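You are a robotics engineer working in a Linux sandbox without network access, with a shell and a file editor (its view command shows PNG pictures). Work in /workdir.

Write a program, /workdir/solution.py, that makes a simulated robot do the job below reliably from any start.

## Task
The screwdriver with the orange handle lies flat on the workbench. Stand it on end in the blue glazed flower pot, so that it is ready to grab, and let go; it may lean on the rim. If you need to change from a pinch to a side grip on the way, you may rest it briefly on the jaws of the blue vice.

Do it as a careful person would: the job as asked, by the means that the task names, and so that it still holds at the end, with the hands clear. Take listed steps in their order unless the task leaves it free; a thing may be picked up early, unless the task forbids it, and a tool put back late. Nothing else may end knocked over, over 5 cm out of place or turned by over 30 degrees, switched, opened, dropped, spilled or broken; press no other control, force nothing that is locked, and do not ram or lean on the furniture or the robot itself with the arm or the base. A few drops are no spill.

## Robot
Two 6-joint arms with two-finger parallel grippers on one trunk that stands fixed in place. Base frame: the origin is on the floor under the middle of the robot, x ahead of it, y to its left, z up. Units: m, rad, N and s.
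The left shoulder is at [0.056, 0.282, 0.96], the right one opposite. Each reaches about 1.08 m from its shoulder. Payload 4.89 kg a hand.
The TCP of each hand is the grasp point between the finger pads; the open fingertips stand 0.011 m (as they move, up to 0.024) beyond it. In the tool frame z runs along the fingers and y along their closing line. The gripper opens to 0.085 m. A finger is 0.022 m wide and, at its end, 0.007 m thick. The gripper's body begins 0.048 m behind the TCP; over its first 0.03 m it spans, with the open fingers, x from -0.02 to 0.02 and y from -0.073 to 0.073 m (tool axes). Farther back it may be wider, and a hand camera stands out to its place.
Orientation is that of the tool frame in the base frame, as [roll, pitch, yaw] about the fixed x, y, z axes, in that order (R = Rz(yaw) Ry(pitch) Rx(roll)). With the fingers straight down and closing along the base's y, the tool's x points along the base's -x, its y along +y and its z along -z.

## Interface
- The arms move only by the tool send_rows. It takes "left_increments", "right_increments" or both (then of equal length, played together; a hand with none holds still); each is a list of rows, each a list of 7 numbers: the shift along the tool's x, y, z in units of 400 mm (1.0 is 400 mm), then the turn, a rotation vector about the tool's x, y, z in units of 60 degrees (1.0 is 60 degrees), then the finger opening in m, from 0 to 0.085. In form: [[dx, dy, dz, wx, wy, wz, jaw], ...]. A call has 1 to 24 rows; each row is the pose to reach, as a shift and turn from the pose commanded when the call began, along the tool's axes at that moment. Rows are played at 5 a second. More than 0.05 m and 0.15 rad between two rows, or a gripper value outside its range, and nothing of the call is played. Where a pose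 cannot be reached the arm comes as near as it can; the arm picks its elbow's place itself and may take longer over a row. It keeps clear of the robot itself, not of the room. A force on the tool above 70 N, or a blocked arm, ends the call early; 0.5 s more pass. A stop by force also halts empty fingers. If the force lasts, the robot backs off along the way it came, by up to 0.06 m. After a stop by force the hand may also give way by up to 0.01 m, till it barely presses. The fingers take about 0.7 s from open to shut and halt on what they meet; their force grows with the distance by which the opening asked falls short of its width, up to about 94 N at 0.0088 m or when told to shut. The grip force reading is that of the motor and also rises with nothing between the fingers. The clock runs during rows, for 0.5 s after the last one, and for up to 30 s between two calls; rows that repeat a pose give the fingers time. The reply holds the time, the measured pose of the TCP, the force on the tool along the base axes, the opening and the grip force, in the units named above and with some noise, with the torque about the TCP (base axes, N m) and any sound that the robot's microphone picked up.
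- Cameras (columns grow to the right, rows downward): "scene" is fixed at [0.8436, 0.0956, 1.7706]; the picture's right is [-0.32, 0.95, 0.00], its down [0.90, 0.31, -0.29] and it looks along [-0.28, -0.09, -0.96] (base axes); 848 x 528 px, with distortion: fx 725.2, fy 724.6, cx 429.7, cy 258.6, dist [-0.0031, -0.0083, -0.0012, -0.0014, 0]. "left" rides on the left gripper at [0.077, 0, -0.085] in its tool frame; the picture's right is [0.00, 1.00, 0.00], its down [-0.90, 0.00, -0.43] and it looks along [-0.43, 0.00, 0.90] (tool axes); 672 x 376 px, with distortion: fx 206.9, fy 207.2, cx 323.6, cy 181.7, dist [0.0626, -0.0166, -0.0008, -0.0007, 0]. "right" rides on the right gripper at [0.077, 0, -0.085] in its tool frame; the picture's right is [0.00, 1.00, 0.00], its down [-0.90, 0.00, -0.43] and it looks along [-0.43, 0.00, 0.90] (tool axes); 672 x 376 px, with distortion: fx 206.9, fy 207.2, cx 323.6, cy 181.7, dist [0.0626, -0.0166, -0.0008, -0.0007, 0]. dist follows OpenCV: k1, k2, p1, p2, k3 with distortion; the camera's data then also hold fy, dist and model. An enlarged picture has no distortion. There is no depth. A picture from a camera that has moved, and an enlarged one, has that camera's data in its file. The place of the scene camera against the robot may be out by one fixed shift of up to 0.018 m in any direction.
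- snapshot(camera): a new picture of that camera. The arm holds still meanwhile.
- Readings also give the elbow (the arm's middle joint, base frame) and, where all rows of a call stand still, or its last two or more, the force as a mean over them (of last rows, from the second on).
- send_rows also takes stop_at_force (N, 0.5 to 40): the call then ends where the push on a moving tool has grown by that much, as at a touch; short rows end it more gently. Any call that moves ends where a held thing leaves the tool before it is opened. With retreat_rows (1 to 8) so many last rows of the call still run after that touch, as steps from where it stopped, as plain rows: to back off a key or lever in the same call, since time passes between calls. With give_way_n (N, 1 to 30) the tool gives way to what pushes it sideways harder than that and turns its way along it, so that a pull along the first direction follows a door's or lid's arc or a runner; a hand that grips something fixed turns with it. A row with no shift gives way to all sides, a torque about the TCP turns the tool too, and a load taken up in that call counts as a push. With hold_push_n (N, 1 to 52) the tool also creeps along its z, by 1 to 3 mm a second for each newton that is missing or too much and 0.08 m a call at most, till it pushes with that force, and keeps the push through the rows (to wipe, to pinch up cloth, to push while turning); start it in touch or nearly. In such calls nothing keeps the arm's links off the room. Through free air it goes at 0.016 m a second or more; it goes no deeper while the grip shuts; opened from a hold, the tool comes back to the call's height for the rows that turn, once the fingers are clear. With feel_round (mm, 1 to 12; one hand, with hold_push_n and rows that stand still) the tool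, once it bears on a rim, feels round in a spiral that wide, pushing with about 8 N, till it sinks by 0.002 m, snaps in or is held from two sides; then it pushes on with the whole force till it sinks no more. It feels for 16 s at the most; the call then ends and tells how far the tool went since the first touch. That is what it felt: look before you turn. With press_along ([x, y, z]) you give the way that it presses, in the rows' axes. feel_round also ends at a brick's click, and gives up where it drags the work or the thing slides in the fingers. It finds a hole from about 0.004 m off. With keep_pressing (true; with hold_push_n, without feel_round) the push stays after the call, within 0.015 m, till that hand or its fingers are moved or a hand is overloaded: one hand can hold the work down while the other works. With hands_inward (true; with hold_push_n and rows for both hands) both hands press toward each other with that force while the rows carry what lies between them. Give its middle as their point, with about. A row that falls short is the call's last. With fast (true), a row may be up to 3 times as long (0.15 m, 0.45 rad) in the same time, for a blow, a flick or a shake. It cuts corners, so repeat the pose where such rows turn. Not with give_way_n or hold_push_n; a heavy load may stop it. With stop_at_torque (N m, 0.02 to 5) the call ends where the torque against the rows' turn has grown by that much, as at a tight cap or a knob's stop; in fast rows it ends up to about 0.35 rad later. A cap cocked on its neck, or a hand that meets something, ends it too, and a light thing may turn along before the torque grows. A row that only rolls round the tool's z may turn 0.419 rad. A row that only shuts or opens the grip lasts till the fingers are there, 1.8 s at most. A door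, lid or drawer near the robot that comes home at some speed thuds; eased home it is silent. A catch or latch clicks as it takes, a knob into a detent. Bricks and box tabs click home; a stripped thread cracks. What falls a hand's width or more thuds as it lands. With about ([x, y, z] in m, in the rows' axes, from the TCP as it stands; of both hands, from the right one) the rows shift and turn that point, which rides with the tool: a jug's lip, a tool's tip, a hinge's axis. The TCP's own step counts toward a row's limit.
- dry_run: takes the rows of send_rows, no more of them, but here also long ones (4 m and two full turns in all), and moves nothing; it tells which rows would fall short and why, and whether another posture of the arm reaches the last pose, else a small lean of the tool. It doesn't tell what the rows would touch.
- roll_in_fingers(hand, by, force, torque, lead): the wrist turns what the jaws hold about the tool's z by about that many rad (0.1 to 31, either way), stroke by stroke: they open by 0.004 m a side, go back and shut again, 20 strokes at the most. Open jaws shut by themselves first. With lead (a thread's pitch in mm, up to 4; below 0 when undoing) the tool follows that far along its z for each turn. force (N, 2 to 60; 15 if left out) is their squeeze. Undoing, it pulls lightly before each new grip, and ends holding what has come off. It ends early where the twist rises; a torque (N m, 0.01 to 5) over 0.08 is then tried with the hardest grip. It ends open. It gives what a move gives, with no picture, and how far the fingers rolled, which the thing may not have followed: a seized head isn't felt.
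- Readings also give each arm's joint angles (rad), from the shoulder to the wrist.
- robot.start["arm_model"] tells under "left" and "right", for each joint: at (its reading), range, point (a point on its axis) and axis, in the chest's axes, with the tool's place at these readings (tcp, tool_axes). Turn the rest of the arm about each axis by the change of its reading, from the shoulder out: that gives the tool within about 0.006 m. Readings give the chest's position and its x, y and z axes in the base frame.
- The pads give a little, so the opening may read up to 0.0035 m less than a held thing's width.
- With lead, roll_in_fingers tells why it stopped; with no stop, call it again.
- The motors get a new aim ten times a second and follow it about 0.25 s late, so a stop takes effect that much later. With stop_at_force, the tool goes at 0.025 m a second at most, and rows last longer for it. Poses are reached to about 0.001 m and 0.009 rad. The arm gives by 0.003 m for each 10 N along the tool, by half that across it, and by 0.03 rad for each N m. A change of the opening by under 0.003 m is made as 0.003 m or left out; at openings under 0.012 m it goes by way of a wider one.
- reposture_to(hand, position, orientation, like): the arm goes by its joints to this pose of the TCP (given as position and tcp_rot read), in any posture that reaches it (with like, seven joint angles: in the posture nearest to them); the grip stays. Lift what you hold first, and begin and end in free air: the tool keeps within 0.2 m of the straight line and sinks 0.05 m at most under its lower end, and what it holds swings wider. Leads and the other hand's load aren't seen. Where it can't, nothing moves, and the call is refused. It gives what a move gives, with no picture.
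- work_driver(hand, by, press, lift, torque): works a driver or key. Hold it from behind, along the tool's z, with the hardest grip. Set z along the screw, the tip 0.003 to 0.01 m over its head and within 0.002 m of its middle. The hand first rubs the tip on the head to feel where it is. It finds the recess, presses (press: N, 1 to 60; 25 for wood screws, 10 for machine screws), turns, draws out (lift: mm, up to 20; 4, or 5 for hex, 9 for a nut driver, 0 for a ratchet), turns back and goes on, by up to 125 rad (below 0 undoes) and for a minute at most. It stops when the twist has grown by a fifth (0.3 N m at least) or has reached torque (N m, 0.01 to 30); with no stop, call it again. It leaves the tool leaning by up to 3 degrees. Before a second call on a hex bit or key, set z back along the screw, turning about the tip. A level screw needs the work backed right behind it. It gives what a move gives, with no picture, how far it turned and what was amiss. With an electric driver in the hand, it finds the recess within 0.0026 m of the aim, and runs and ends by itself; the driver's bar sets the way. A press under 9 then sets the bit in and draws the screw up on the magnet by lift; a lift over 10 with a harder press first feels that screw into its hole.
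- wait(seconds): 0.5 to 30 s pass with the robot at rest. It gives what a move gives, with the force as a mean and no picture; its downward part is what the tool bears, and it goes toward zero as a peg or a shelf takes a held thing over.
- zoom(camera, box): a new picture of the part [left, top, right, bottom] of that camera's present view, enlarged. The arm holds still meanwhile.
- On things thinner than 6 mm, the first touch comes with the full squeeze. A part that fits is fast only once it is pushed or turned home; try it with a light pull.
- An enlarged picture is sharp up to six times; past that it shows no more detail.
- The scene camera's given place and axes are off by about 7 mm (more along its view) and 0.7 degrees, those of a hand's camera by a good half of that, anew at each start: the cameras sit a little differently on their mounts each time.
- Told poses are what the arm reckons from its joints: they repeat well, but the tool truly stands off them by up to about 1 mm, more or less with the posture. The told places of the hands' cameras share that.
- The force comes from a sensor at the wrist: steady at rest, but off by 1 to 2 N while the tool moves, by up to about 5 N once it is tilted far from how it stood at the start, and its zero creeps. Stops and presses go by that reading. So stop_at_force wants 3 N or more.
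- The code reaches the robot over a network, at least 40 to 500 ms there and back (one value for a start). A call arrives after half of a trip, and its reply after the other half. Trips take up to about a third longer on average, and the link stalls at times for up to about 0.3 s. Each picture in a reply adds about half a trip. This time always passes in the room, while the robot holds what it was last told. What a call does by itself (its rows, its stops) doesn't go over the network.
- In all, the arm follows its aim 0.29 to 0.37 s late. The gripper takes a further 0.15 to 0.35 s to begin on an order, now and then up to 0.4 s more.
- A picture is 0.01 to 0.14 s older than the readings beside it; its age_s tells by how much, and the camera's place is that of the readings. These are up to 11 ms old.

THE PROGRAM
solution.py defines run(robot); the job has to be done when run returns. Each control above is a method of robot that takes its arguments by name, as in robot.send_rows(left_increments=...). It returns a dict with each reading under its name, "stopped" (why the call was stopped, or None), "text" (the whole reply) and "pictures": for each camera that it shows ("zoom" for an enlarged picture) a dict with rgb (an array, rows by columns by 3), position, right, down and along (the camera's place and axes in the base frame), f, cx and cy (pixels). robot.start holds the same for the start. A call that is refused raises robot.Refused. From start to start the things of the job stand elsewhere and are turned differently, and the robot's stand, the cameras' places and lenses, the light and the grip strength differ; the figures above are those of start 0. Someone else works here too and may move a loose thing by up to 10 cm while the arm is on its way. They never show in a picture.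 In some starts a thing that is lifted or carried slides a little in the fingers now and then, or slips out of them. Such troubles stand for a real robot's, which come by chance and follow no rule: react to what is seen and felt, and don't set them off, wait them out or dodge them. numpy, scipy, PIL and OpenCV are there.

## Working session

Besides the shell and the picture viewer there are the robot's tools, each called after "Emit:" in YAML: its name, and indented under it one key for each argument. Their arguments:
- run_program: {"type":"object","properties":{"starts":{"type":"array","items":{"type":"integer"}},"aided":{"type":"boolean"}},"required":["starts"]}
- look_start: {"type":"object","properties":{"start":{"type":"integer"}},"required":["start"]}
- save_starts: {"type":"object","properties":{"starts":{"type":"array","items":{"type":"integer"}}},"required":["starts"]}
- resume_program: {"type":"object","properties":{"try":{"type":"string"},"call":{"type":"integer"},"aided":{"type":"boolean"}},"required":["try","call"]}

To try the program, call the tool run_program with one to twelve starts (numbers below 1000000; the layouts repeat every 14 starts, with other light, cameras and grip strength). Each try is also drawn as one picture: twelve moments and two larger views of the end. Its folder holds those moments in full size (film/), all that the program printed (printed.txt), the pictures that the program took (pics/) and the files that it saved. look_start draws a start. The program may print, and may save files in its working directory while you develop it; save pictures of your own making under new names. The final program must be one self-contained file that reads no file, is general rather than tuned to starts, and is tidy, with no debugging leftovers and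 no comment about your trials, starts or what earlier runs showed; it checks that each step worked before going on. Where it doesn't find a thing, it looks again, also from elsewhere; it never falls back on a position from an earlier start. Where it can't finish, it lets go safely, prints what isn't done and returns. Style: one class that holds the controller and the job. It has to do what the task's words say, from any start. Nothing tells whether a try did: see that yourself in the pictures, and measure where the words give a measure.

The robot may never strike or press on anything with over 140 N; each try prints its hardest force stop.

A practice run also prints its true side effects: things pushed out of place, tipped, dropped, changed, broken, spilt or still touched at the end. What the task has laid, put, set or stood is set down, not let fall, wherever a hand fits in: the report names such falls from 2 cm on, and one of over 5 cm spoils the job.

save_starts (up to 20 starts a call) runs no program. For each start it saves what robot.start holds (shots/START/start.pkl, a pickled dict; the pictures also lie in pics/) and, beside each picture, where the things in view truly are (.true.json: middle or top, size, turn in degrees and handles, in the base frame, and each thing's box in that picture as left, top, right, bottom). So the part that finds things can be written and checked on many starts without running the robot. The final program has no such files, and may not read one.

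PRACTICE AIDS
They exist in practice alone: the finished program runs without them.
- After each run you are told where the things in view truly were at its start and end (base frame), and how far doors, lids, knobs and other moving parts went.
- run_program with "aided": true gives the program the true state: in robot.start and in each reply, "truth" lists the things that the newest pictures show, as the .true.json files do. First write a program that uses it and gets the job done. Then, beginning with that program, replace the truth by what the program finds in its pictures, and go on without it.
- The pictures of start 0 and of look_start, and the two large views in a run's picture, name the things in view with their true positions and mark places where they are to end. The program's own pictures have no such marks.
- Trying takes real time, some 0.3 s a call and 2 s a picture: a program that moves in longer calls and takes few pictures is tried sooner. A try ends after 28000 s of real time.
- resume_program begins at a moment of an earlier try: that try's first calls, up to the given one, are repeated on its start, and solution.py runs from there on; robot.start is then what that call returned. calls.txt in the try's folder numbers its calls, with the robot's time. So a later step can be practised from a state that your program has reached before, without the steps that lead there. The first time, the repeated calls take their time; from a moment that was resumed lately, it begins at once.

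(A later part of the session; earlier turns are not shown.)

```bash
cd /workdir; cat src/3_vision.py
```

```text
    # ------------------------------------------------------------------ pictures

    def make_view(self, camera, picture):
        """A white-balanced picture with its camera's data and its colour maps."""
        rgb = cv2.GaussianBlur(picture["rgb"].astype(np.float32), (0, 0), 0.8) + 1.0
        if camera not in self.cast:
            pixels = rgb[::4, ::4].reshape(-1, 3)
            pixels = pixels[pixels.mean(1) > 0.7 * pixels.mean()]
            tints = pixels / pixels.mean(1, keepdims=True)
            grey = np.median(tints, 0)
            for share in (70, 50):
                off = np.abs(tints - grey).max(1)
                grey = np.median(tints[off <= np.percentile(off, share)], 0)
            self.cast[camera] = grey
        rgb /= self.cast[camera]
        hue, sat, value = cv2.split(cv2.cvtColor(rgb, cv2.COLOR_RGB2HSV))
        lit = ramp(sat * value, 5, 11)
        return SimpleNamespace(
            camera=camera, rgb=rgb, hue=hue, sat=sat, value=value,
            orange=lit * ramp(sat, 0.18, 0.32) * ramp(np.abs(hue - 19), 19, 13),
            blue=lit * ramp(sat, 0.08, 0.24) * ramp(np.abs(hue - 224), 36, 24),
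            position=np.array(picture["position"]) + (camera == "scene") * self.scene_shift
            + self.side_shift.get(camera, 0.0) * np.array(picture["right"]),
            axes=np.array([picture["right"], picture["down"], picture["along"]]),
            focal=np.array([picture["f"], picture.get("fy", picture["f"])]),
            centre=np.array([picture["cx"], picture["cy"]]),
            dist=picture.get("dist", np.zeros(5)))

    def look(self, camera):
        view = self.make_view(camera, self.robot.snapshot(camera=camera)["pictures"][camera])
        if camera in HANDS and camera not in self.side_shift:
            self.centre_camera(view)
        return view

    def centre_camera(self, view):
        """Correct a hand camera's place sideways, so that the fingers mirror each other."""
        position, rotation = self.tool(view.camera)
        aside = np.linspace(-0.1, 0.1, 401)
        points = position + lattice([0.01], aside, np.arange(-0.04, 0.01, 0.001)) @ rotation.T
        light = np.log(self.sample(view, "value", self.project(view, points)) + 5)
        edges = np.clip(gaussian_filter1d(light.reshape(len(aside), -1), 2, 0, order=1), -0.08, 0.08)
        mirrored = -sum(np.convolve(line, line) for line in edges.T)
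        middles = np.linspace(-0.1, 0.1, len(mirrored))
        self.side_shift[view.camera] = -middles[np.argmax(mirrored * (np.abs(middles) < 0.016))]
        view.position += self.side_shift[view.camera] * view.axes[0]

    @staticmethod
    def project(view, points):
        """Pixels of points; those behind or far beside the camera land off the picture."""
        local = (points - view.position) @ view.axes.T
        depth = np.maximum(local[..., 2], 1e-3)
        x, y = local[..., 0] / depth, local[..., 1] / depth
        k1, k2, p1, p2 = view.dist[:4]
        r2 = np.minimum(x * x + y * y, 4.0)
        near = r2 < 4.0
        gain = 1 + k1 * r2 + k2 * r2 * r2
        bent = np.stack([x * gain + near * (2 * p1 * x * y + p2 * (r2 + 2 * x * x)),
                         y * gain + near * (2 * p2 * x * y + p1 * (r2 + 2 * y * y))], axis=-1)
        return view.centre + view.focal * bent

    @staticmethod
    def in_picture(view, pixels, border=0.0):
        size = np.array(view.value.shape[::-1]) - 1
        return np.all((pixels >= border) & (pixels <= size - border), axis=-1)

    def sample(self, view, name, pixels):
        """One of the view's maps at these pixels; 0 off the picture."""
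        seen = self.in_picture(view, pixels)
        index = np.rint(pixels * seen[..., None]).astype(int)
        return getattr(view, name)[index[..., 1], index[..., 0]] * seen

    def outline(self, view, part, joined):
        """Index pairs of the points between which a convex part's outline runs.

        With `joined`, the part goes on beyond its first ring, which is then no outline.
        """
        pixels = np.clip(self.project(view, part), -3000, 3000).astype(np.float32)
        hull = cv2.convexHull(pixels, returnPoints=False).ravel()
        pairs = np.stack([hull, np.roll(hull, -1)], axis=1)
        free = pairs.max(1) >= RING
        return pairs[free] if joined and free.any() else pairs

    def find_edges(self, view, colour, part, reach):
        """Look across a part's outline for where its colour ends.

        Gives the weights that blend the part's points into points of the outline, the
        outline's normals there and the edges found along these normals.
        """
        pixels = self.project(view, part)
        first, second = self.outline(view, part, joined=colour == "orange").T
        sides = pixels[second] - pixels[first]
        ends = np.concatenate([[0.0], np.cumsum(np.linalg.norm(sides, axis=1) + 1e-9)])
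        count = int(np.clip(ends[-1] / 3, 16, 120))
        place = np.interp((np.arange(count) + 0.5) * ends[-1] / count, ends, np.arange(len(ends)))
        side = place.astype(int)
        blend = np.zeros((count, len(pixels)))
        blend[np.arange(count), first[side]] = 1 - place % 1
        blend[np.arange(count), second[side]] += place % 1
        points = blend @ pixels
        normals = unit(sides[side] @ np.array([[0.0, -1.0], [1.0, 0.0]]))
        normals *= np.sign(dot(normals, points - points.mean(0)))[:, None]

        size = min(ends[-1] / (2 * np.pi), 120.0)
        span = max(2.5, reach * size)
        lag = int(2 * np.clip(0.08 * size, 2, 6))
        steps = 0.5 * np.arange(-int(2 * span) - lag, int(2 * span) + lag + 1)
        lines = points[:, None] + steps[:, None] * normals[:, None]
        where = [lines[..., 1], lines[..., 0]]
        match = map_coordinates(getattr(view, colour), where, order=1)
        rgb = np.stack([map_coordinates(view.rgb[..., c], where, order=1) for c in range(3)])
        slope = gaussian_filter1d(rgb, 1.0, axis=2, order=1)
        slope = np.linalg.norm(slope - 0.6 * slope.mean(0), axis=0)[:, lag:-lag]
        drop = np.clip(match[:, :-2 * lag] - match[:, 2 * lag:], 0, 0.6)
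        steps = steps[lag:-lag]
        best = np.argmax(slope * drop * np.exp(-0.5 * (steps / span) ** 2), axis=1)
        peak = slope ** 4 * (np.abs(steps - steps[best, None]) <= 1.5) + 1e-12
        found = points + normals * (peak @ steps / peak.sum(1))[:, None]
        seen = self.in_picture(view, points, 2) & self.in_picture(view, found, lag / 2 + 2)
        good = seen & (drop[np.arange(count), best] > 0.3)
        return blend[good], normals[good], found[good]

    def fit(self, parts, colour, views, pose, spread):
        """Move a pose until the outlines of parts(pose) lie on the edges in the views.

        `spread` tells how far each of its numbers may be off.
        """
        spread = np.array(spread)
        change = np.zeros(len(pose))
        nudges = np.vstack([np.zeros(len(pose)), 1e-3 * np.eye(len(pose))])
        for reach in (0.5, 0.35, 0.25, 0.15, 0.1, 0.1):
            shapes = [parts(pose + (change + nudge) * spread) for nudge in nudges]
            misses = []
            for view in views:
                for part in zip(*shapes):
                    blend, normals, found = self.find_edges(view, colour, part[0], reach)
                    misses.append(dot(blend @ self.project(view, np.array(part)) - found, normals))
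            misses = np.hstack(misses)
            if misses.shape[1] < 10:
                break
            miss, slopes = misses[0], (misses[1:] - misses[0]).T / 1e-3
            step = np.zeros(len(pose))
            for _ in range(8):
                left = miss + slopes @ step
                weight = 0.25 / (max(0.7, 1.5 * np.median(np.abs(left))) ** 2 + left ** 2)
                step = -np.linalg.solve(slopes.T * weight @ slopes + np.eye(len(pose)),
                                        slopes.T * weight @ miss + change)
            change += step
        return pose + change * spread

    # ------------------------------------------------------------------ finding things

    def behind_pot(self, view, points):
        """Whether the pot hides these points from a camera."""
        hidden = np.zeros(points.shape[:-1], bool)
        rays = view.position - points
        for height in (0.5, 1.0, POT_HEIGHT):
            share = (self.pot[2] + height * self.pot[3] - points[..., 2]) / rays[..., 2]
            out = np.linalg.norm((points + share[..., None] * rays - self.pot[:3])[..., :2], axis=-1)
            radius = self.pot[3] * np.interp(height, *np.transpose(POT_OUTLINE))
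            hidden |= (share > 0) & (out < radius + 0.003)
        return hidden

    def driver_scores(self, view, poses, hidden_worth=0.0):
        """How well each pose matches orange neck, dark grip and orange butt: up to 1."""
        on = [(at, r * np.cos(a), r * np.sin(a))
              for at, r in ((0.535, 0.06), (0.58, 0.058), (0.94, 0.078), (0.975, 0.07),
                            (0.67, 0.066), (0.76, 0.078), (0.85, 0.078))
              for a in (-0.7, 0.0, 0.7)]
        beside = [(at, 0.0, s * r) for s in (-1, 1) for at, r in
                  ((0.46, 0.04), (0.54, 0.088), (0.6, 0.088), (0.945, 0.108), (1.037, 0.04))]
        at, front, aside = np.array(on + beside).T[:, :, None]
        axis = poses[:, None, 3:6]
        across = unit(np.cross(axis, view.position - poses[:, None, :3]))
        points = along(poses[:, None], at) + poses[:, None, 6:] * (
            front * np.cross(across, axis) + aside * across)
        pixels = self.project(view, points)
        orange = self.sample(view, "orange", pixels)
        value = self.sample(view, "value", pixels[:, :21])
        ends = dot(value[:, :12], orange[:, :12]) / (orange[:, :12].sum(1) + 0.1)
        grip = (ramp(value[:, 12:] / (ends[:, None] + 1), 0.75, 0.5)
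                * ramp(self.sample(view, "sat", pixels[:, 12:21]), 0.4, 0.25))
        match = np.hstack([orange[:, :12], grip])
        if hidden_worth:
            match[self.behind_pot(view, points[:, :21])] = hidden_worth
        return (match[:, :6].mean(1) * match[:, 6:12].mean(1) * match[:, 12:].mean(1)
                * (1 - 0.8 * orange[:, 21:].mean(1)))

    def shaft_scores(self, view, poses):
        """How much of a thin line shows where each pose has its shaft: up to 1."""
        at = np.linspace(0.03, 0.45, 15)[:, None, None]
        aside = np.arange(-8, 9)[:, None] * 0.0015
        across = unit(np.cross(poses[:, 3:6], view.position - poses[:, :3]))
        points = along(poses[:, None, None], at) + aside * across[:, None, None]
        value = self.sample(view, "value", self.project(view, points))
        light = np.log(value + 5)
        rise = light[..., 2:] - light[..., :-2]
        ridge = np.sqrt(np.maximum(-rise[..., 2:] * rise[..., :-2], 0)).max(-1)
        shown = ~self.behind_pot(view, points).any(-1) & (value.max(-1) > np.median(view.value) / 2)
        return ((dot(shown, ramp(ridge, 0.02, 0.07)) + 1.2) / (shown.sum(1) + 2)) ** 2

    @staticmethod
    def driver_parts(pose, reference):
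        axis = unit(pose[3:6])
        tip = pose[:3] - GRIP_AT * pose[6] * axis
        return [rings(tip, axis, pose[6], profile, reference) for profile in (NECK, BUTT)]

    def fit_driver(self, views, pose, spread):
        reference = np.eye(3)[np.argmin(np.abs(pose[3:6]))]
        pose = self.fit(lambda p: self.driver_parts(p, reference), "orange", views, pose, spread)
        pose[3:6] = unit(pose[3:6])
        return pose

    def best_lying_pose(self, view, height, expected):
        """The score and the pose of what in this view looks most like the lying screwdriver."""
        spots = lattice(np.arange(*SEARCH_X, 0.004), np.arange(*SEARCH_Y, 0.004), [height])
        spots = spots[self.sample(view, "orange", self.project(view, spots)) > 0.5]
        axes = lying_axes(90)
        poses = np.vstack([drivers(spots[:, None] + (GRIP_AT - end) * self.length * axes, axes,
                                   self.length).reshape(-1, 7) for end in (0.56, 0.965)])
        poses = poses[self.sample(view, "orange", self.project(view, poses[:, :3])) < 0.4]
        for end in (0.56, 0.965):
            points = along(poses, end)
            poses = poses[(self.sample(view, "orange", self.project(view, points)) > 0.4)
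                          | self.behind_pot(view, points)]
        if not len(poses):
            return 0.0, None
        scores = self.driver_scores(view, poses, HIDDEN_WORTH)
        best = np.argsort(-scores)[:200]
        poses = poses[best]
        scores = (scores[best] * (0.4 + 0.6 * self.shaft_scores(view, poses))
                  * np.where(poses[:, 3:6] @ expected < 0, 0.8, 1.0))
        return scores.max(), poses[np.argmax(scores)]

    def find_lying_driver(self, views, height, expected=UP):
        """The lying screwdriver, with its grip point at about this height, or None.

        Where its two ends are hard to tell apart, the `expected` axis decides.
        """
        score, pose, view = max(((*self.best_lying_pose(view, height, expected), view)
                                 for view in views), key=lambda option: option[0])
        if score < 0.25:
            return None
        pose = self.fit_driver([view], pose, (0.01, 0.01, 0.004, 0.1, 0.1, 1e-4, 0.008))
        return pose if self.driver_scores(view, pose[None], HIDDEN_WORTH)[0] > 0.3 else None

    @staticmethod
    def pot_parts(pose):
        return [rings(pose[:3], UP, pose[3], POT_OUTLINE, np.array([1.0, 0.0, 0.0]))]

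    def pot_scores(self, view, poses, unseen=0.0):
        """How well each pose has blue just inside its outline and none outside: up to 1.

        Where over a quarter of the outline is off the picture, the excess counts as `unseen`.
        """
        shape = self.pot_parts(np.array([0.0, 0.0, 0.0, 1.0]))[0][::2]
        pixels = self.project(view, poses[:, None, :3] + poses[:, None, 3:] * shape)
        farthest = np.argmax(pixels @ compass(20)[:, :2].T, axis=1)
        outline = np.take_along_axis(pixels, farthest[..., None], axis=1)
        middle = outline.mean(1, keepdims=True)
        inner, edge, outer = (middle + k * (outline - middle) for k in (0.76, 0.9, 1.14))
        seen = self.in_picture(view, inner) & self.in_picture(view, outer)
        inside = (self.sample(view, "blue", inner) + self.sample(view, "blue", edge)) / 2
        contrast = (inside - self.sample(view, "blue", outer)) * seen
        lacking = np.maximum(15 - seen.sum(1), 0)
        return (contrast.sum(1) + unseen * lacking) / (seen.sum(1) + lacking)

    def find_pot(self, views, near=None, within=0.0):
        """The upright pot, within some distance of a pose or else anywhere; or None."""
        if near is None:
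            poses = lattice(np.arange(*SEARCH_X, 0.008), np.arange(*SEARCH_Y, 0.008),
                            [self.bench], [RADIUS_SEED])
        else:
            offsets = np.arange(-within, within + 1e-6, 0.005)
            poses = near + lattice(offsets, offsets, [0.0], [0.0])
        mouth = 0.8 * compass(6) + POT_HEIGHT * UP
        mouths = poses[:, None, :3] + poses[:, None, 3:] * mouth
        poses = poses[np.max([self.sample(view, "blue", self.project(view, mouths)).mean(1)
                              for view in views], axis=0) > 0.4]
        if not len(poses):
            return None
        scores = np.array([self.pot_scores(view, poses) for view in views])
        best = np.argmax(scores.sum(0))
        views = [view for view, score in zip(views, scores[:, best]) if score > 0.4]
        pose = self.fit(self.pot_parts, "blue", views, poses[best],
                        (0.02, 0.02, 0.006, 0.002)) if views else poses[best]
        surprise = 1.0 if near is None else ramp(np.linalg.norm(pose - near), 0.02, 0.08)
        needed = 0.55 + 0.21 * surprise
        shown = any(self.pot_scores(view, pose[None])[0] > needed for view in views)
        return pose if shown else None
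```

```bash
cd /workdir; cat src/4_plan.py src/5_job.py
```

```text
    def map_clutter(self, views):
        """Mark the space over the grey bench that is coloured in every view that shows it.

        Only what is blue throughout, like the vice, may be tall.
        """
        points = lattice(np.arange(*SEARCH_X, 0.01), np.arange(*SEARCH_Y, 0.01),
                         self.bench + np.arange(0.02, 0.14, 0.0185))
        shown, coloured, blue = np.zeros((3, len(points)))
        for view in views:
            tinted = (view.sat > 0.2) & (view.sat * view.value > 9)
            view.tinted, view.bluish = (
                cv2.erode(cv2.dilate(mask.astype(np.uint8), np.ones((9, 9))), np.ones((7, 7)))
                for mask in (tinted, tinted & (np.abs(view.hue - 210) < 40)))
            _, dark = cv2.connectedComponents(np.uint8(view.value < 0.5 * np.median(view.value)))
            fingers = np.isin(dark, dark[-1]) & (dark > 0) & (view.camera in HANDS)
            view.open = cv2.erode(np.uint8(~fingers), np.ones((7, 7))) | view.tinted
            pixels = self.project(view, points)
            shown += self.sample(view, "open", pixels)
            coloured += self.sample(view, "tinted", pixels)
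            blue += self.sample(view, "bluish", pixels)
        own = cKDTree(along(self.driver, np.linspace(0, 1, 12)[:, None])[:, :2])
        other = ((shown >= 2) & (own.query(points[:, :2])[0] > 0.03)
                 & (np.linalg.norm(points[:, :2] - self.pot[:2], axis=1) > self.pot[3] + 0.02))
        low = other & (coloured == shown) & (points[:, 2] < self.bench + 0.06)
        tall = other & (blue == shown)
        footing = cKDTree(points[tall & (points[:, 2] < self.bench + 0.03), :2])
        keep = low | tall & (footing.query(points[:, :2], distance_upper_bound=0.1)[0] < 0.1)
        self.clutter = cKDTree(points[keep])

    # ------------------------------------------------------------------ planning

    def strain(self, hand, tools, entries=None, opening=JAW_CLEAR):
        """The cost of going straight from the entries to these tool poses; infinite if it can't."""
        other = HANDS[hand == "left"]
        idle = cKDTree(self.balls(other, self.lookout(other))[0])
        low, high = self.arms[hand].limits.T
        way = np.linspace(tools[0], entries[0], 6) if entries else tools[0][None], tools[1]
        angles, balls = self.joints(hand, way), self.balls(hand, way, opening)
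        spare = np.minimum(angles - low, high - angles).min((0, -1))
        bend, swing = angles[..., 2], np.sin(angles[..., 4]).min(0)
        to_idle = idle.query(balls[0], distance_upper_bound=0.2)[0].min(-1) - 0.12
        room = np.minimum(self.clearance(*balls), to_idle).min(0)
        possible = ((spare > 0.05) & (bend[0] > 0.3) & (bend[-1] > 0.16) & (swing > 0.45)
                    & (room > -0.008))
        cost = (ramp(spare, 0.25, 0.05) + 2 * np.mean(ramp(bend, 0.7, 0.2) ** 2, axis=0)
                + 2 * ramp(swing, 0.8, 0.45) ** 2
                + 3 * ramp(room, 0.035, 0.0) ** 2 + 20 * ramp(room, 0.007, -0.008))
        return np.where(possible, cost, np.inf)

    def leaning_poses(self, azimuth, back=SEAT_BACK, gap=SEAT_GAP):
        """The screwdriver leaning in the pot toward these azimuths, `gap` off the rim."""
        radius, toward = self.pot[3], level(azimuth)
        run, rise = (back + POT_MOUTH) * radius - gap, (POT_HEIGHT - POT_FLOOR) * radius
        lean = np.arctan2(run, rise) - np.arcsin(NECK_RADIUS * self.length / np.hypot(run, rise))
        axis = np.cos(lean) * UP + np.sin(lean) * toward
        tip = self.pot[:3] + radius * (POT_FLOOR * UP - back * toward)
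        return drivers(tip + GRIP_AT * self.length * axis, axis, self.length)

    @staticmethod
    def tool_for(driver, held, spin):
        """Tool poses that give the held screwdriver these poses; at spin 0 the hand is on top."""
        rotation = frame(driver[..., 3:6], -UP) @ turn([1, 0, 0], spin) @ frame(held[3:6], UP).T
        return driver[..., :3] - rotation @ held[:3], rotation

    def plan_placing(self, hand, held):
        """The cost of the best way to set the screwdriver in the pot, its azimuth and spin.

        The handle should rather lean over the bench than toward its edge.
        """
        azimuth, spin = np.radians(lattice(np.arange(0, 360, 15), np.arange(-120, 121, 20))).T
        if np.linalg.norm(held[:3]) > 0.05 or held[3] > 0:
            return np.inf, 0.0, 0.0
        tools = self.tool_for(self.leaning_poses(azimuth), held, spin)
        cost = (self.strain(hand, tools, shifted(tools, ENTRY_HEIGHT * UP)) + 0.3 * spin ** 2
                + 0.8 * ramp(np.cos(azimuth), 0.7, -1.0))
        best = np.argmin(cost)
        return cost[best], azimuth[best], spin[best]

    def grip_cost(self, hand, driver, grip):
        """The cost of making these grips; those like one that came to nothing cost more."""
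        position, rotation = tools = grip_pose(driver, grip)
        cost = self.strain(hand, tools, grip_pose(driver, grip, HOVER_HEIGHT),
                           2 * (half_width(driver, grip) + grip.play))
        for tried in self.tried:
            cost += 6 * ramp(np.linalg.norm(position - tried[0], axis=-1)
                             + 0.03 * np.linalg.norm(rotation - tried[1], axis=(-2, -1)), 0.06, 0.0)
        return cost + awkwardness(grip)

    def plan_grip(self, driver):
        """The best (cost, hand, grip), counting what it takes to get from there to the pot."""
        rows = lattice(*GRIP_CHOICES)
        rows = rows[bite(driver, Grip(*rows.T)) > 0.2 * half_width(driver, Grip(*rows.T))]
        best, onward = (np.inf, None, None), {}
        for batch in np.array_split(rows[np.argsort(awkwardness(Grip(*rows.T)))], 20):
            if awkwardness(Grip(*batch[0])) >= best[0]:
                break
            options = [(cost, hand, Grip(*row)) for hand in HANDS
                       for cost, row in zip(self.grip_cost(hand, driver, Grip(*batch.T)), batch)]
            for cost, hand, grip in sorted(options):
                if cost >= best[0]:
                    break
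                kind = hand, grip.part, grip.slant, grip.skew > np.pi / 2
                if kind not in onward:
                    onward[kind] = min(self.plan_placing(hand, hold_of(driver, grip))[0]
                                       + 3 * abs(grip.slant - np.pi / 4), REGRIP_COST + grip.slant)
                if cost + onward[kind] < best[0]:
                    best = cost + onward[kind], hand, grip
        return best

    # ------------------------------------------------------------------ keeping track

    def stand_back(self):
        for hand in sorted(HANDS, key=lambda h: h != self.hand):
            self.travel(hand, self.lookout(hand))

    def search(self, name, find):
        """The pose that find(views) gives once a hand has come closer to the bench."""
        for inward in (0.25, 0.0):
            for hand in HANDS:
                self.hand, (position, rotation) = hand, self.lookout(hand)
                self.travel(hand, (position + [0.18, inward * SIDE[hand], -0.06],
                                   rotation @ turn([0, 1, 0], 0.4)))
                pose = find([self.look(hand)])
                self.stand_back()
                if pose is not None:
                    return pose
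        raise RuntimeError(f"the {name} was not found")

    def locate_pot(self, scene, hand_views):
        """Find the pot, and by it correct the scene camera's place against the hands'."""
        rough = self.find_pot([scene])
        pot = self.find_pot(hand_views, rough, 0.06)
        if pot is None or rough is None:
            return rough if pot is None else pot
        seen = self.fit(self.pot_parts, "blue", [scene], np.r_[rough[:2], pot[2:]],
                        (0.02, 0.02, 1e-5, 0.002))
        self.scene_shift += pot[:3] - seen[:3]
        scene.position += pot[:3] - seen[:3]
        return pot

    def survey(self):
        """Stand back and find the pot; gives the views of all cameras."""
        self.stand_back()
        views = [self.look(camera) for camera in ("scene", *HANDS)]
        pot = self.locate_pot(views[0], views[1:])
        self.pot = self.search("pot", self.find_pot) if pot is None else pot
        self.bench = self.pot[2]
        return views

    def follow_pot(self, view):
        """Find the pot again around its last place: in this view, or else in another camera's."""
        for camera in (self.hand, HANDS[self.hand == "left"], "scene"):
            pot = self.find_pot([view if camera == self.hand else self.look(camera)], self.pot, 0.13)
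            if pot is not None:
                if camera == self.hand or np.linalg.norm(pot[:2] - self.pot[:2]) > 0.02:
                    self.pot = pot
                return
        raise RuntimeError("the pot was lost from view")

    def follow_held(self, view):
        """Measure how the screwdriver sits between the fingers, if it is new there or has slid.

        The camera sees its swing only faintly, so that is taken against the first look.
        """
        _, rotation = tool = self.tool(self.hand)
        slide, sink, swing, skew = lattice(
            np.arange(-8, 9) * 0.005, np.arange(-3, 4) * 0.007, np.arange(-7, 8) * 0.12,
            [-0.1, 0.0, 0.1]).T[..., None]
        last = to_base(tool, self.held)
        axis, across = last[3:6], np.cross(last[3:6], rotation[:, 1])
        axes = unit(np.cos(swing) * axis + np.sin(swing) * across + skew * rotation[:, 1])
        poses = drivers(last[:3] + slide * axis + sink * across, axes, self.length)
        change = np.abs(slide) + 3 * np.abs(sink) + 0.15 * (np.abs(swing) + np.abs(skew))
        pose = poses[np.argmax(self.driver_scores(view, poses) - change[:, 0])]
        for _ in range(3):
            pose = self.fit_driver([view], pose, (0.008, 0.008, 0.008, 0.15, 0.15, 0.15, 1e-5))
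        if self.driver_scores(view, pose[None])[0] < 0.3:
            return
        rows = self.project(view, np.vstack(self.driver_parts(pose, rotation[:, 1])))[:, 1]
        looks, ends = pose[3:6] @ rotation, np.array([rows.min(), rows.max()])
        lay, looked, last_ends = self.gripped or (self.held[3:6], looks, np.inf)
        if np.abs(ends - last_ends).max() < 2.5:
            return
        self.gripped = lay, looked, ends
        axis = lay + (looks - looked) * ramp(abs(np.cross(looks, looked)[1]), 0.03, 0.15)
        pose[3:6] = rotation @ unit(np.array([axis[0], looks[1], axis[2]]))
        self.held = to_tool(tool, self.fit_driver([view], pose, 3 * (0.005,) + 4 * (1e-5,)))

    def stands_in_pot(self, views):
        """Whether two views agree that the handle stands out over the pot's rim."""
        azimuth, back, gap, aside = lattice(
            np.radians(np.arange(0, 360, 3)), np.arange(0.3, 1.0, 0.15),
            np.arange(-0.012, 0.009, 0.004), np.arange(-0.012, 0.013, 0.006)).T
        poses = self.leaning_poses(azimuth, back[:, None], gap[:, None])
        poses[:, :3] += aside[:, None] * level(azimuth + np.pi / 2)
        scores = np.array([self.driver_scores(view, poses).reshape(120, -1).max(1) for view in views])
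        self.debug = scores.max(1).round(2), scores.argmax(1) * 3
        return (maximum_filter1d(scores, 11, mode="wrap") > 0.4).sum(0).max() >= 2

    # ------------------------------------------------------------------ the job

    def approach(self):
        """Bring a hand over the screwdriver; gives the grip and the view from there."""
        for attempt in range(4):
            _, hand, grip = self.plan_grip(self.driver)
            if hand is None:
                raise RuntimeError("no hand can get at the screwdriver")
            if hand != self.hand:
                self.stand_back()
                self.hand = hand
            self.jaw[hand], expected = JAW_CLEAR, self.grip_cost(hand, self.driver, grip)
            self.travel(hand, grip_pose(self.driver, grip, HOVER_HEIGHT))
            view = self.look(hand)
            seen = self.find_lying_driver([view], self.driver[2], self.driver[3:6])
            if seen is None:
                raise RuntimeError("the screwdriver is no longer where it lay")
            self.follow_pot(view)
            change, self.driver = seen - self.driver, seen
            if np.linalg.norm(change[:2]) < 0.025 and np.linalg.norm(change[3:6]) < 0.14:
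                self.clutter = cKDTree(self.clutter.data + change[:3])
                if self.grip_cost(hand, seen, grip) < expected + 2 * 3 ** attempt:
                    return grip, view
        raise RuntimeError("the screwdriver did not stay in one place")

    def reach_down(self, grip, view, dip):
        """Lower the open fingers around the screwdriver, measuring it on the way.

        The lower finger hangs `dip` deeper now than when shut.  Gives the height reached.
        """
        hand, views, on_handle = self.hand, [view], grip.part > 0.5
        self.set_jaw(hand, 2 * (half_width(self.driver, grip) + grip.play))
        for height in (0.045, 0.01 + dip):
            if self.feel_to(hand, grip_pose(self.driver, grip, height), step=0.005, force=5):
                raise RuntimeError("the hand met something over the screwdriver")
            views.append(self.look(hand))
            seen = self.fit_driver(views, self.driver, (0.01, 0.01, 0.015, 0.1, 0.1, 1e-4, 0.01))
            score = self.driver_scores(views[-1], seen[None], HIDDEN_WORTH)[0]
            if score > (0.3 if on_handle else 0.6):
                self.driver = seen
            elif on_handle:
                raise RuntimeError("the screwdriver is no longer under the hand")
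        level_with, beyond = grip_pose(self.driver, grip), grip_pose(self.driver, grip, dip - 0.016)
        height = dip
        if self.feel_to(hand, grip_pose(self.driver, grip, dip + 0.008), beyond, step=0.002, force=4):
            height = (self.tool(hand)[0] - level_with[0]) @ unit(level_with[0] - beyond[0])
            height += 0.0015 + 0.004 * on_handle * np.cos(grip.slant)   # shutting, the pads advance
        self.move(hand, grip_pose(self.driver, grip, height))
        return height

    def pick_up(self, views):
        height = self.bench + (TIP_HEIGHT + SLOPE * GRIP_AT) * self.length
        find = partial(self.find_lying_driver, height=height)
        seen = find(views)
        self.driver = self.search("screwdriver", find) if seen is None else seen
        self.home = self.driver[:3] if self.home is None else self.home
        self.map_clutter(views)
        grip, view = self.approach()
        self.tried.append(grip_pose(self.driver, grip))
        hand, dip = self.hand, grip.play * abs(np.tan(grip.roll))
        height = self.reach_down(grip, view, dip)
        width, shut = 2 * half_width(self.driver, grip), np.linspace(0, 1, 7)[1:]
        self.play(hand, [grip_pose(self.driver, grip, height - dip * part) for part in shut],
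                  width + 2 * grip.play * (1 - shut))
        self.set_jaw(hand, 0.0, rows=2)
        if not max(width - 0.008, 0.001) < self.reading[f"{hand}_grip_width"] < width + 0.008:
            raise RuntimeError("the fingers did not shut on the screwdriver")
        self.length, self.held, self.gripped = self.driver[6], hold_of(self.driver, grip), None
        self.tried.clear()
        self.follow_held(self.look(hand))
        self.lift_off()
        self.follow_held(self.look(hand))

    def lift_off(self):
        """Raise the screwdriver a little, away from its neighbours and from the bench's edge."""
        hand, tool = self.hand, self.aim[self.hand]
        shifts = np.vstack([reach * compass(12) for reach in (0.0, 0.02, 0.04)]) + 0.025 * UP
        tools = tool[0] + shifts, np.tile(tool[1], (len(shifts), 1, 1))
        room = self.room_around(to_base(tools, self.held), lying=True)
        cost = (self.strain(hand, tools, opening=self.reading[f"{hand}_grip_width"])
                + 10 * ramp(room, 0.03, -0.03) - 10 * shifts[:, 0])
        self.move(hand, shifted(tool, 0.008 * UP), shifted(tool, shifts[np.argmin(cost)]), step=0.015)

    def over_pot(self, azimuth, spin, height):
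        """The tool pose with the screwdriver this high over its seat."""
        return shifted(self.tool_for(self.leaning_poses(azimuth), self.held, spin), height * UP)

    def tipped_to_pot(self, tool):
        """A tool pose tipped so that the camera has the pot in view, as far as the arm allows."""
        x, _, z = (self.pot[:3] + self.pot[3] * UP - tool[0]) @ tool[1] - CAMERA_PLACE
        tilts = np.linspace(0.0, max(np.arctan2(x, z) + 0.12, 0.0), 8)
        tools = np.tile(tool[0], (8, 1)), tool[1] @ turn([0, 1, 0], tilts)
        return tool[0], tools[1][np.argmin(self.strain(self.hand, tools) - 10 * tilts)]

    def line_up(self):
        """Carry the screwdriver over the pot; gives the azimuth, the spin and the view."""
        for attempt in range(4):
            cost, azimuth, spin = self.plan_placing(self.hand, self.held)
            if not np.isfinite(cost):
                raise RuntimeError("the pot can't be reached with this grip")
            entry = self.over_pot(azimuth, spin, ENTRY_HEIGHT)
            self.travel(self.hand, self.tipped_to_pot(entry))
            view = self.look(self.hand)
            self.follow_held(view)
            self.follow_pot(view)
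            seat, above = (self.over_pot(azimuth, spin, height) for height in (0.0, ENTRY_HEIGHT))
            if (np.linalg.norm(above[0] - entry[0]) < 0.03
                    and self.strain(self.hand, seat, above) < cost + 2 * 3 ** attempt):
                return azimuth, spin, view
        raise RuntimeError("screwdriver and pot could not be lined up")

    def set_in_pot(self):
        """Lower the screwdriver into its seat and let go; gives a close view of the result."""
        azimuth, spin, view = self.line_up()
        hand, views = self.hand, [view]
        for height in (ENTRY_HEIGHT, 0.06, 0.022):
            if height == ENTRY_HEIGHT:
                self.move(hand, self.over_pot(azimuth, spin, height))
            elif self.feel_to(hand, self.over_pot(azimuth, spin, height), step=0.005, force=4):
                raise RuntimeError("the screwdriver met something on its way into the pot")
            views.append(self.look(hand))
            self.follow_held(views[-1])
            self.pot = self.fit(self.pot_parts, "blue", views, self.pot, (0.01, 0.01, 0.005, 0.002))
            if self.pot_scores(views[-1], self.pot[None], unseen=0.6)[0] < 0.42:
                raise RuntimeError("the pot is no longer under the screwdriver")
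        if not self.feel_to(hand, *(self.over_pot(azimuth, spin, height) for height in (0.012, -0.02)),
                            step=0.0015, force=3):
            raise RuntimeError("the screwdriver found no seat in the pot")
        self.let_go()
        return self.look(hand)

    def let_go(self):
        """Open the fingers slowly and draw them off the handle."""
        hand, self.held = self.hand, None
        self.set_jaw(hand, JAW_CLEAR, rows=10)
        back = shifted(self.aim[hand], -0.06 * self.aim[hand][1][:, 2])
        self.move(hand, back, shifted(back, 0.05 * UP), step=0.02)

    def lay_down(self):
        """Put the screwdriver back on the bench, if possible where one hand can do the job."""
        hand = self.hand
        toward, inward = lattice([0.0, 0.25, 0.5], [0.0, 0.04, 0.08, 0.12]).T[..., None]
        places = self.home + toward * (self.pot[:3] - self.home) * [1, 1, 0] + inward * [1, 0, 0]
        poses = drivers(places, lying_axes(12)[:, None], self.length)
        tools = self.tool_for(poses, self.held, 0.0)
        costs = (np.minimum(self.strain(hand, tools, shifted(tools, 0.08 * UP)), 100)
                 + 50 * ramp(self.room_around(poses, lying=True), 0.06, -0.01) ** 2
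                 - poses[..., 3:6] @ self.aim[hand][1] @ self.held[3:6])
        spots = [(cost.min(), pose[np.argmin(cost)]) for cost, pose in zip(costs, poses)]
        _, pose = min(spots, key=lambda spot: spot[0] + min(self.plan_grip(spot[1])[0], 30))
        place = self.tool_for(pose, self.held, 0.0)
        self.travel(hand, shifted(place, 0.03 * UP))
        self.feel_to(hand, shifted(place, -0.02 * UP), step=0.0025, force=4)
        self.let_go()

    def get_clear(self):
        """After a step has failed: open an empty hand, and lift it off the work."""
        hand = self.hand
        if hand is None:
            return
        if self.held is None and self.jaw[hand] == 0:
            self.set_jaw(hand, self.reading[f"{hand}_grip_width"] + 2 * PLAY)
        position, rotation = tool = self.aim[hand]
        way = UP if self.held is not None else unit(UP - 0.9 * rotation[2, 1] * rotation[:, 1])
        rise = min(self.bench + 0.25 - position[2], ENTRY_HEIGHT)
        if rise > 0:
            self.play(hand, self.spaced(hand, [shifted(tool, rise * way)], 0.015))

    def run(self):
        close_views, failures = [], 0
        for _ in range(MOST_STEPS):
            try:
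                if failures:
                    self.get_clear()
                if self.held is None:
                    views = self.survey()
                    if self.stands_in_pot(views + close_views):
                        print("The screwdriver stands in the pot.")
                        return
                    close_views = []
                    self.pick_up(views)
                elif failures < 3 and np.isfinite(self.plan_placing(self.hand, self.held)[0]):
                    close_views = [self.set_in_pot()]
                else:
                    self.lay_down()
                failures = 0
            except (RuntimeError, self.robot.Refused) as failure:
                print(f"Trying again: {failure}.")
                failures += 1
        print("Not done: the screwdriver was not seen standing in the pot.")
        try:
            self.get_clear()
            if self.held is not None:
                self.lay_down()
            self.stand_back()
        except (RuntimeError, self.robot.Refused) as failure:
            print(f"The hands may not be clear: {failure}.")


def run(robot):
    ScrewdriverJob(robot).run()
```

```bash
cd /workdir; cat dev/sum.sh; cat mk.sh; for s in 37 46; do echo == $s; cat runs/021_start$s/printed.txt | cut -c1-220; grep -v '^ *#' runs/021_start$s/log.txt | cut -c1-200 | tail -70; done; awk 'length>100{print FILENAME": "FNR": "length}' src/*.py
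```

```text
#!/bin/bash
for d in $(ls -d /workdir/runs/$1_start* | sort -V); do echo "== $(basename $d)"; grep -E 'MOVED|SEAT|END|left the tool|stands_in_pot \(np.True|line_up|plan_|PRINT (Tr|N)|LAY' $d/log.txt | sed -e 's/cross screwdriver/sd/; s/, dtype=float32//; s/array//g; s/stands_in_pot (np.True_,/ok/; s/PRINT Trying again//' | awk '/^LAY/{l=12;print;next} l>0&&/^plan_grip/{l--;next} /^SEAT/{s=1;print;next} s&&/^MOVED sd/{s=0;next} {print}' | uniq | cut -c1-130 | head -${2:-14} | tr '\n' ';' | tr -s ' '; echo; done
#!/bin/bash
cd /workdir; cat src/*.py > solution.py; [ "$1" = dev ] && cat dev/wrap.py >> solution.py; python3 -m py_compile solution.py
== 37
Trying again: the screwdriver slipped out of the fingers.
Trying again: the screwdriver is no longer under the hand.
Trying again: the screwdriver slipped out of the fingers.
Trying again: the hand met something over the screwdriver.
Trying again: the screwdriver slipped out of the fingers.
The screwdriver stands in the pot.
PICK_UP
find_lying_driver grip err [ -3.6 -13.1  -2. ] tip err [ -2.  -14.6  -2.3] dL 1.9
plan_grip (1.7, 'right', 0.78, array([43.,  0.,  0.]), 0.012)
find_lying_driver grip err [-1.5  0.6 -3.4] tip err [ 1.6  1.7 -3.8] dL 4.2
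follow_pot err [ 4.  -3.  -0.  -1.1]
MOVED cross screwdriver [0.886, -0.328, 0.904] [0.836, -0.32, 0.897] 8.0 11.0
PRINT Trying again: the screwdriver is no longer under the hand.
GET_CLEAR
SURVEY
locate_pot err [ 3.9 -2.8  1.3 -1.1] shift [15.5 -7.9  0. ]
stands_in_pot (np.False_, (array([0., 0., 0.], dtype=float32), array([0, 0, 0])))
PICK_UP
find_lying_driver grip err [ -4.  -11.1  -2.1] tip err [ -2.1 -12.6  -3.3] dL 2.1
plan_grip (1.54, 'right', 0.78, array([33.,  0.,  0.]), 0.012)
find_lying_driver grip err [-0.9  1.2 -3.6] tip err [ 1.8  2.7 -4.8] dL 3.9
follow_pot err [ 3.9 -2.8  1.3 -1.1]
follow_held None est [-0.7 -0.1 11.1] 33.0 true [-1.5  0.6 13.4] 32.6 grip err [-0.6  0.6  2.4] tip err [-1.8 -0.2  1.4] dL -1.6 pot err [ 3.9 -2.8  1.3 -1.1]
follow_held None est [-0.7 -0.1 11.1] 33.0 true [-0.6 -0.4 12.9] 32.5 grip err [-0.9 -0.4  1.5] tip err [-2.3 -0.1  0.3] dL -1.6 pot err [ 3.9 -2.8  1.3 -1.1]
SET_IN_POT
PRINT Trying again: the screwdriver slipped out of the fingers.
GET_CLEAR
SURVEY
MOVED cross screwdriver [0.876, -0.319, 0.922] [1.025, -0.169, 0.901] 11.0 93.0
locate_pot err [ 4.3 -3.   1.4 -1.1] shift [15.9 -8.   0. ]
stands_in_pot (np.False_, (array([0., 0., 0.], dtype=float32), array([0, 0, 0])))
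PICK_UP
find_lying_driver grip err [  3.2 -13.5  -2.4] tip err [  4.8 -11.   -5.3] dL 3.2
plan_grip (10.7, 'right', 0.94, array([ 23.,   0., -22.]), 0.012)
find_lying_driver grip err [-0.9 -0.7  0.7] tip err [-2.5 -0.4 -2.2] dL 0.8
follow_pot err [ 4.3 -3.   1.4 -1.1]
PRINT Trying again: the hand met something over the screwdriver.
GET_CLEAR
SURVEY
locate_pot err [ 3.9 -2.9  1.5 -1.2] shift [15.6 -8.   0. ]
stands_in_pot (np.False_, (array([0., 0., 0.], dtype=float32), array([0, 0, 0])))
PICK_UP
find_lying_driver grip err [  2.9 -13.5  -2.4] tip err [  4.3 -11.   -5.3] dL 3.1
plan_grip (13.05, 'right', 0.42, array([  3.,   0., -30.]), 0.012)
MOVED oak offcut [1.072, -0.239, 0.919] [1.077, -0.239, 0.919] -91.0 -91.0
find_lying_driver grip err [-0.8 -0.6 -0. ] tip err [-0.6 -0.6 -2.9] dL 0.1
follow_pot err [ 3.9 -2.9  1.5 -1.2]
follow_held None est [-71.   -0.   17.4] 3.0 true [-70.1   2.3  10.1] 8.9 grip err [ 1.7 -0.6 -7.5] tip err [-20.1  -0.9  -2.1] dL 0.6 pot err [ 3.9 -2.9  1.5 -1.2]
PRINT Trying again: the screwdriver slipped out of the fingers.
GET_CLEAR
SURVEY
MOVED cross screwdriver [1.023, -0.169, 0.902] [1.018, -0.165, 0.901] 92.0 97.0
locate_pot err [ 3.8 -2.7  1.7 -1.1] shift [15.4 -7.7  0. ]
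stands_in_pot (np.False_, (array([0., 0., 0.], dtype=float32), array([0, 0, 0])))
PICK_UP
find_lying_driver grip err [  3.4 -12.7  -2. ] tip err [  2.9 -10.1  -5. ] dL 3.6
plan_grip (11.39, 'right', 0.87, array([  3.,   0., -22.]), 0.005)
find_lying_driver grip err [ 0.8 -0.2 -3.5] tip err [-1.4  2.3 -6.6] dL 3.9
follow_pot err [ 3.8 -2.7  1.7 -1.1]
follow_held None est [17.1 -0.1 16.2] 3.0 true [16.5 -0.4 17.4] 2.0 grip err [-0.3  0.6  1.2] tip err [ 0.1  0.  -1.5] dL -0.6 pot err [ 3.8 -2.7  1.7 -1.1]
follow_held None est [17.1 -0.1 16.2] 3.0 true [16.8 -0.3 17.2] 2.0 grip err [-0.3  0.3  1.1] tip err [ 0.1 -0.3 -1.8] dL -0.6 pot err [ 3.8 -2.7  1.7 -1.1]
SET_IN_POT
follow_held None est [17.1 -0.1 16.2] 3.0 true [15.9 -0.9 17. ] 4.2 grip err [-1.5  0.8  0. ] tip err [-3.5 -0.6  2. ] dL -0.6 pot err [ 3.8 -2.7  1.7 -1.1]
follow_pot err [ 3.8 -2.7  1.7 -1.1]
line_up [330.  40.]
follow_held None est [17.1  0.9 10.9] 12.6 true [15.6 -0.9 16.7] 4.3 grip err [-5.9  0.6  2.1] tip err [15.   0.3 -6.7] dL -0.6 pot err [ 3.8 -2.7  1.7 -1.1]
follow_held None est [17.2 -0.2 15.7] 3.5 true [15.2 -0.2 17.1] 4.5 grip err [-2.3  0.1 -0.6] tip err [-4.3 -0.3  1.5] dL -0.6 pot err [ 3.8 -2.7  1.7 -1.1]
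follow_held None est [17.2 -0.2 15.7] 3.5 true [15.8 -0.  17.7] 4.3 grip err [-2.4 -0.3 -0.2] tip err [-4.2 -0.5  1.2] dL -0.6 pot err [-0.6 -1.6  1.3 -1.2]
LET_GO  est [17.2 -0.2 15.7] 3.5 true [15.5 -0.1 17.2] 4.4 grip err [-2.1  0.  -0.7] tip err [-4.  -1.8  0.3] dL -0.6 pot err [-3.3 -0.5  0.9 -0.8]
SEAT lean 33 tip [-20.5  13.    6.1]
MOVED cross screwdriver [0.934, 0.054, 0.978] [0.932, 0.056, 0.974] 143.0 147.0
SURVEY
locate_pot err [ 5.1 -2.8  2.2 -0.5] shift [15.4 -7.7  0. ]
stands_in_pot (np.True_, (array([0.71, 0.99, 0.02, 1.  ], dtype=float32), array([333, 336, 348, 342])))
PRINT The screwdriver stands in the pot.
END lean 36 tip [-27.2  14.1   5.4]
== 46
Trying again: the screwdriver is no longer under the hand.
Trying again: the screwdriver slipped out of the fingers.
Trying again: the screwdriver slipped out of the fingers.
The screwdriver stands in the pot.
find_lying_driver grip err [23.3 20.1 -9.4] tip err [23.8 18.9 -9.7] dL 1.0
plan_grip (0.26, 'right', 0.78, array([43.,  0.,  0.]), 0.012)
find_lying_driver grip err [-7.1  0.3 -6.6] tip err [-0.2 -1.9 -7.3] dL 9.3
follow_pot err [-0.9  4.7 -7.3  1.6]
plan_grip (0.25, 'right', 0.78, array([43.,  0.,  0.]), 0.012)
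find_lying_driver grip err [-5.1  1.4 -8.3] tip err [ 2.3 -1.2 -9. ] dL 10.1
follow_pot err [ 1.   6.  -7.6  1.5]
MOVED cross screwdriver [0.798, -0.151, 0.902] [0.784, -0.229, 0.903] -13.0 -21.0
PRINT Trying again: the screwdriver is no longer under the hand.
GET_CLEAR
SURVEY
locate_pot err [23.7 20.1 -8.3  1.5] shift [25.6 27.   0. ]
stands_in_pot (np.False_, (array([0., 0., 0.], dtype=float32), array([  0, 291,   0])))
PICK_UP
find_lying_driver grip err [ 22.9  20.4 -12.9] tip err [ 24.6  19.9 -10.4] dL 2.1
plan_grip (0.26, 'right', 0.78, array([43.,  0.,  0.]), 0.012)
find_lying_driver grip err [ -6.4   2.2 -13.9] tip err [  3.7  -2.4 -11.9] dL 14.0
follow_pot err [-0.5  6.8 -7.6  2.1]
plan_grip (0.26, 'right', 0.78, array([43.,  0.,  0.]), 0.012)
find_lying_driver grip err [ -4.5   3.  -14.8] tip err [  6.   -0.6 -12.8] dL 13.9
follow_pot err [ 0.2  6.6 -8.9  1.5]
follow_held None est [-0.2 -0.  11.8] 43.0 true [ 2.  -1.2 15.7] 44.2 grip err [-4.3  0.6  1.5] tip err [ -7.3 -13.1   4.3] dL 2.3 pot err [ 0.2  6.6 -8.9  1.5]
PRINT Trying again: the screwdriver slipped out of the fingers.
GET_CLEAR
SURVEY
MOVED cross screwdriver [0.784, -0.229, 0.903] [0.797, -0.205, 0.902] -20.0 -23.0
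locate_pot err [23.8 20.5 -8.3  1.6] shift [25.7 27.3  0. ]
stands_in_pot (np.False_, (array([0., 0., 0.], dtype=float32), array([  0, 300,   0])))
PICK_UP
find_lying_driver grip err [23.3 19.3 -5.3] tip err [22.1 19.6 -5.4] dL -1.6
plan_grip (0.32, 'right', 0.78, array([43.,  0.,  0.]), 0.012)
find_lying_driver grip err [-6.   1.3 -2.1] tip err [-2.2 -0.2 -2.6] dL 5.2
follow_pot err [-0.9  7.4 -7.8  1.9]
plan_grip (0.34, 'right', 0.78, array([43.,  0.,  0.]), 0.012)
find_lying_driver grip err [-5.   2.   0.5] tip err [-3.2  0.8  0.1] dL 2.7
follow_pot err [ 0.2  6.9 -7.8  2.1]
follow_held None est [-1.5 -0.1 13.4] 43.0 true [-0.2  0.  18.9] 42.9 grip err [-4.1  1.9  3.3] tip err [-4.3 -1.6  3. ] dL 1.5 pot err [ 0.2  6.9 -7.8  2.1]
follow_held None est [-1.5 -0.1 13.4] 43.0 true [ 0.3  0.6 18.7] 42.8 grip err [-4.1  2.5  2.9] tip err [-4.3 -0.8  2.3] dL 1.5 pot err [ 0.2  6.9 -7.8  2.1]
SET_IN_POT
PRINT Trying again: the screwdriver slipped out of the fingers.
GET_CLEAR
SURVEY
MOVED cross screwdriver [0.817, -0.171, 0.927] [0.871, -0.157, 0.895] -22.0 5.0
MOVED blue pot [0.839, -0.039, 0.893] [0.841, -0.035, 0.893] -9.0 -10.0
locate_pot err [24.9 21.3 -8.8  1.6] shift [26.7 28.   0. ]
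stands_in_pot (np.False_, (array([0., 0., 0.], dtype=float32), array([  0, 279,   0])))
PICK_UP
find_lying_driver grip err [25.5 20.  -7.9] tip err [26.5 20.2 -8.7] dL 1.3
plan_grip (0.44, 'left', 0.78, array([43.,  0.,  0.]), 0.012)
find_lying_driver grip err [-0.8 -0.  -8. ] tip err [ 8.   2.7 -9.3] dL 11.6
follow_pot err [24.9 21.3 -8.8  1.6]
plan_grip (0.41, 'left', 0.78, array([43.,  0.,  0.]), 0.012)
find_lying_driver grip err [ 0.5  1.3 -4.3] tip err [ 6.2  3.5 -5.4] dL 7.7
follow_pot err [-0.6 10.7 -8.4  1.9]
follow_held None est [ 0.1 -0.1 10.5] 43.0 true [-2.9 -0.3 13.8] 42.4 grip err [ 0.2 -0.1  4.4] tip err [1.4 0.9 2.8] dL 1.8 pot err [-0.6 10.7 -8.4  1.9]
follow_held None est [ 0.1 -0.1 10.5] 43.0 true [-2.6 -0.5 13.9] 42.3 grip err [ 0.  -0.4  4.3] tip err [1.2 0.6 2.4] dL 1.8 pot err [-0.6 10.7 -8.4  1.9]
SET_IN_POT
follow_held None est [ 0.1 -0.1 10.5] 43.0 true [-1.7  0.6 13.6] 43.1 grip err [-2.5 -0.3  2.6] tip err [-3.6  0.4  1.2] dL 1.8 pot err [-0.6 10.7 -8.4  1.9]
follow_pot err [-0.4 -5.7 -8.8  1.6]
line_up [ 45. -40.]
follow_held None est [ 0.1 -0.1 10.5] 43.0 true [-2.4  0.7 13.1] 42.7 grip err [-3.1 -0.8  1.8] tip err [-3.4  0.5 -0.3] dL 1.8 pot err [-0.4 -5.7 -8.8  1.6]
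follow_held None est [ 0.1 -0.1 10.5] 43.0 true [-2.6  0.7 13.6] 43.0 grip err [-3.5 -0.7  2.2] tip err [-4.3  0.   0.5] dL 1.8 pot err [-0.6 -3.1 -5.7  1.5]
follow_held None est [ 0.1 -0.1 10.5] 43.0 true [-3.6 -1.3 14.5] 46.3 grip err [-5.1  1.   1.9] tip err [-15.5  10.9  -0.2] dL 1.8 pot err [-1.  -2.5 -2.7  0.9]
LET_GO  est [ 0.1 -0.1 10.5] 43.0 true [-4.1  1.  28.3] 37.8 grip err [-10.6   2.5  14.8] tip err [0.6 3.  6.9] dL 1.8 pot err [-3.  -3.  -1.6  1. ]
SEAT lean 38 tip [-20.9 -22.4   6.5]
SURVEY
locate_pot err [  4.4 -18.6  -8.5   1.3] shift [26.7 28.   0. ]
stands_in_pot (np.True_, (array([0.  , 1.  , 0.04, 0.96], dtype=float32), array([ 0, 33, 36, 39])))
PRINT The screwdriver stands in the pot.
END lean 38 tip [-20.9 -22.4   6.5]
src/2_motion.py: 19: 103
src/3_vision.py: 41: 101
src/3_vision.py: 158: 101
src/5_job.py: 44: 101
src/5_job.py: 87: 102
src/5_job.py: 135: 102
src/5_job.py: 172: 102
src/5_job.py: 216: 103
```

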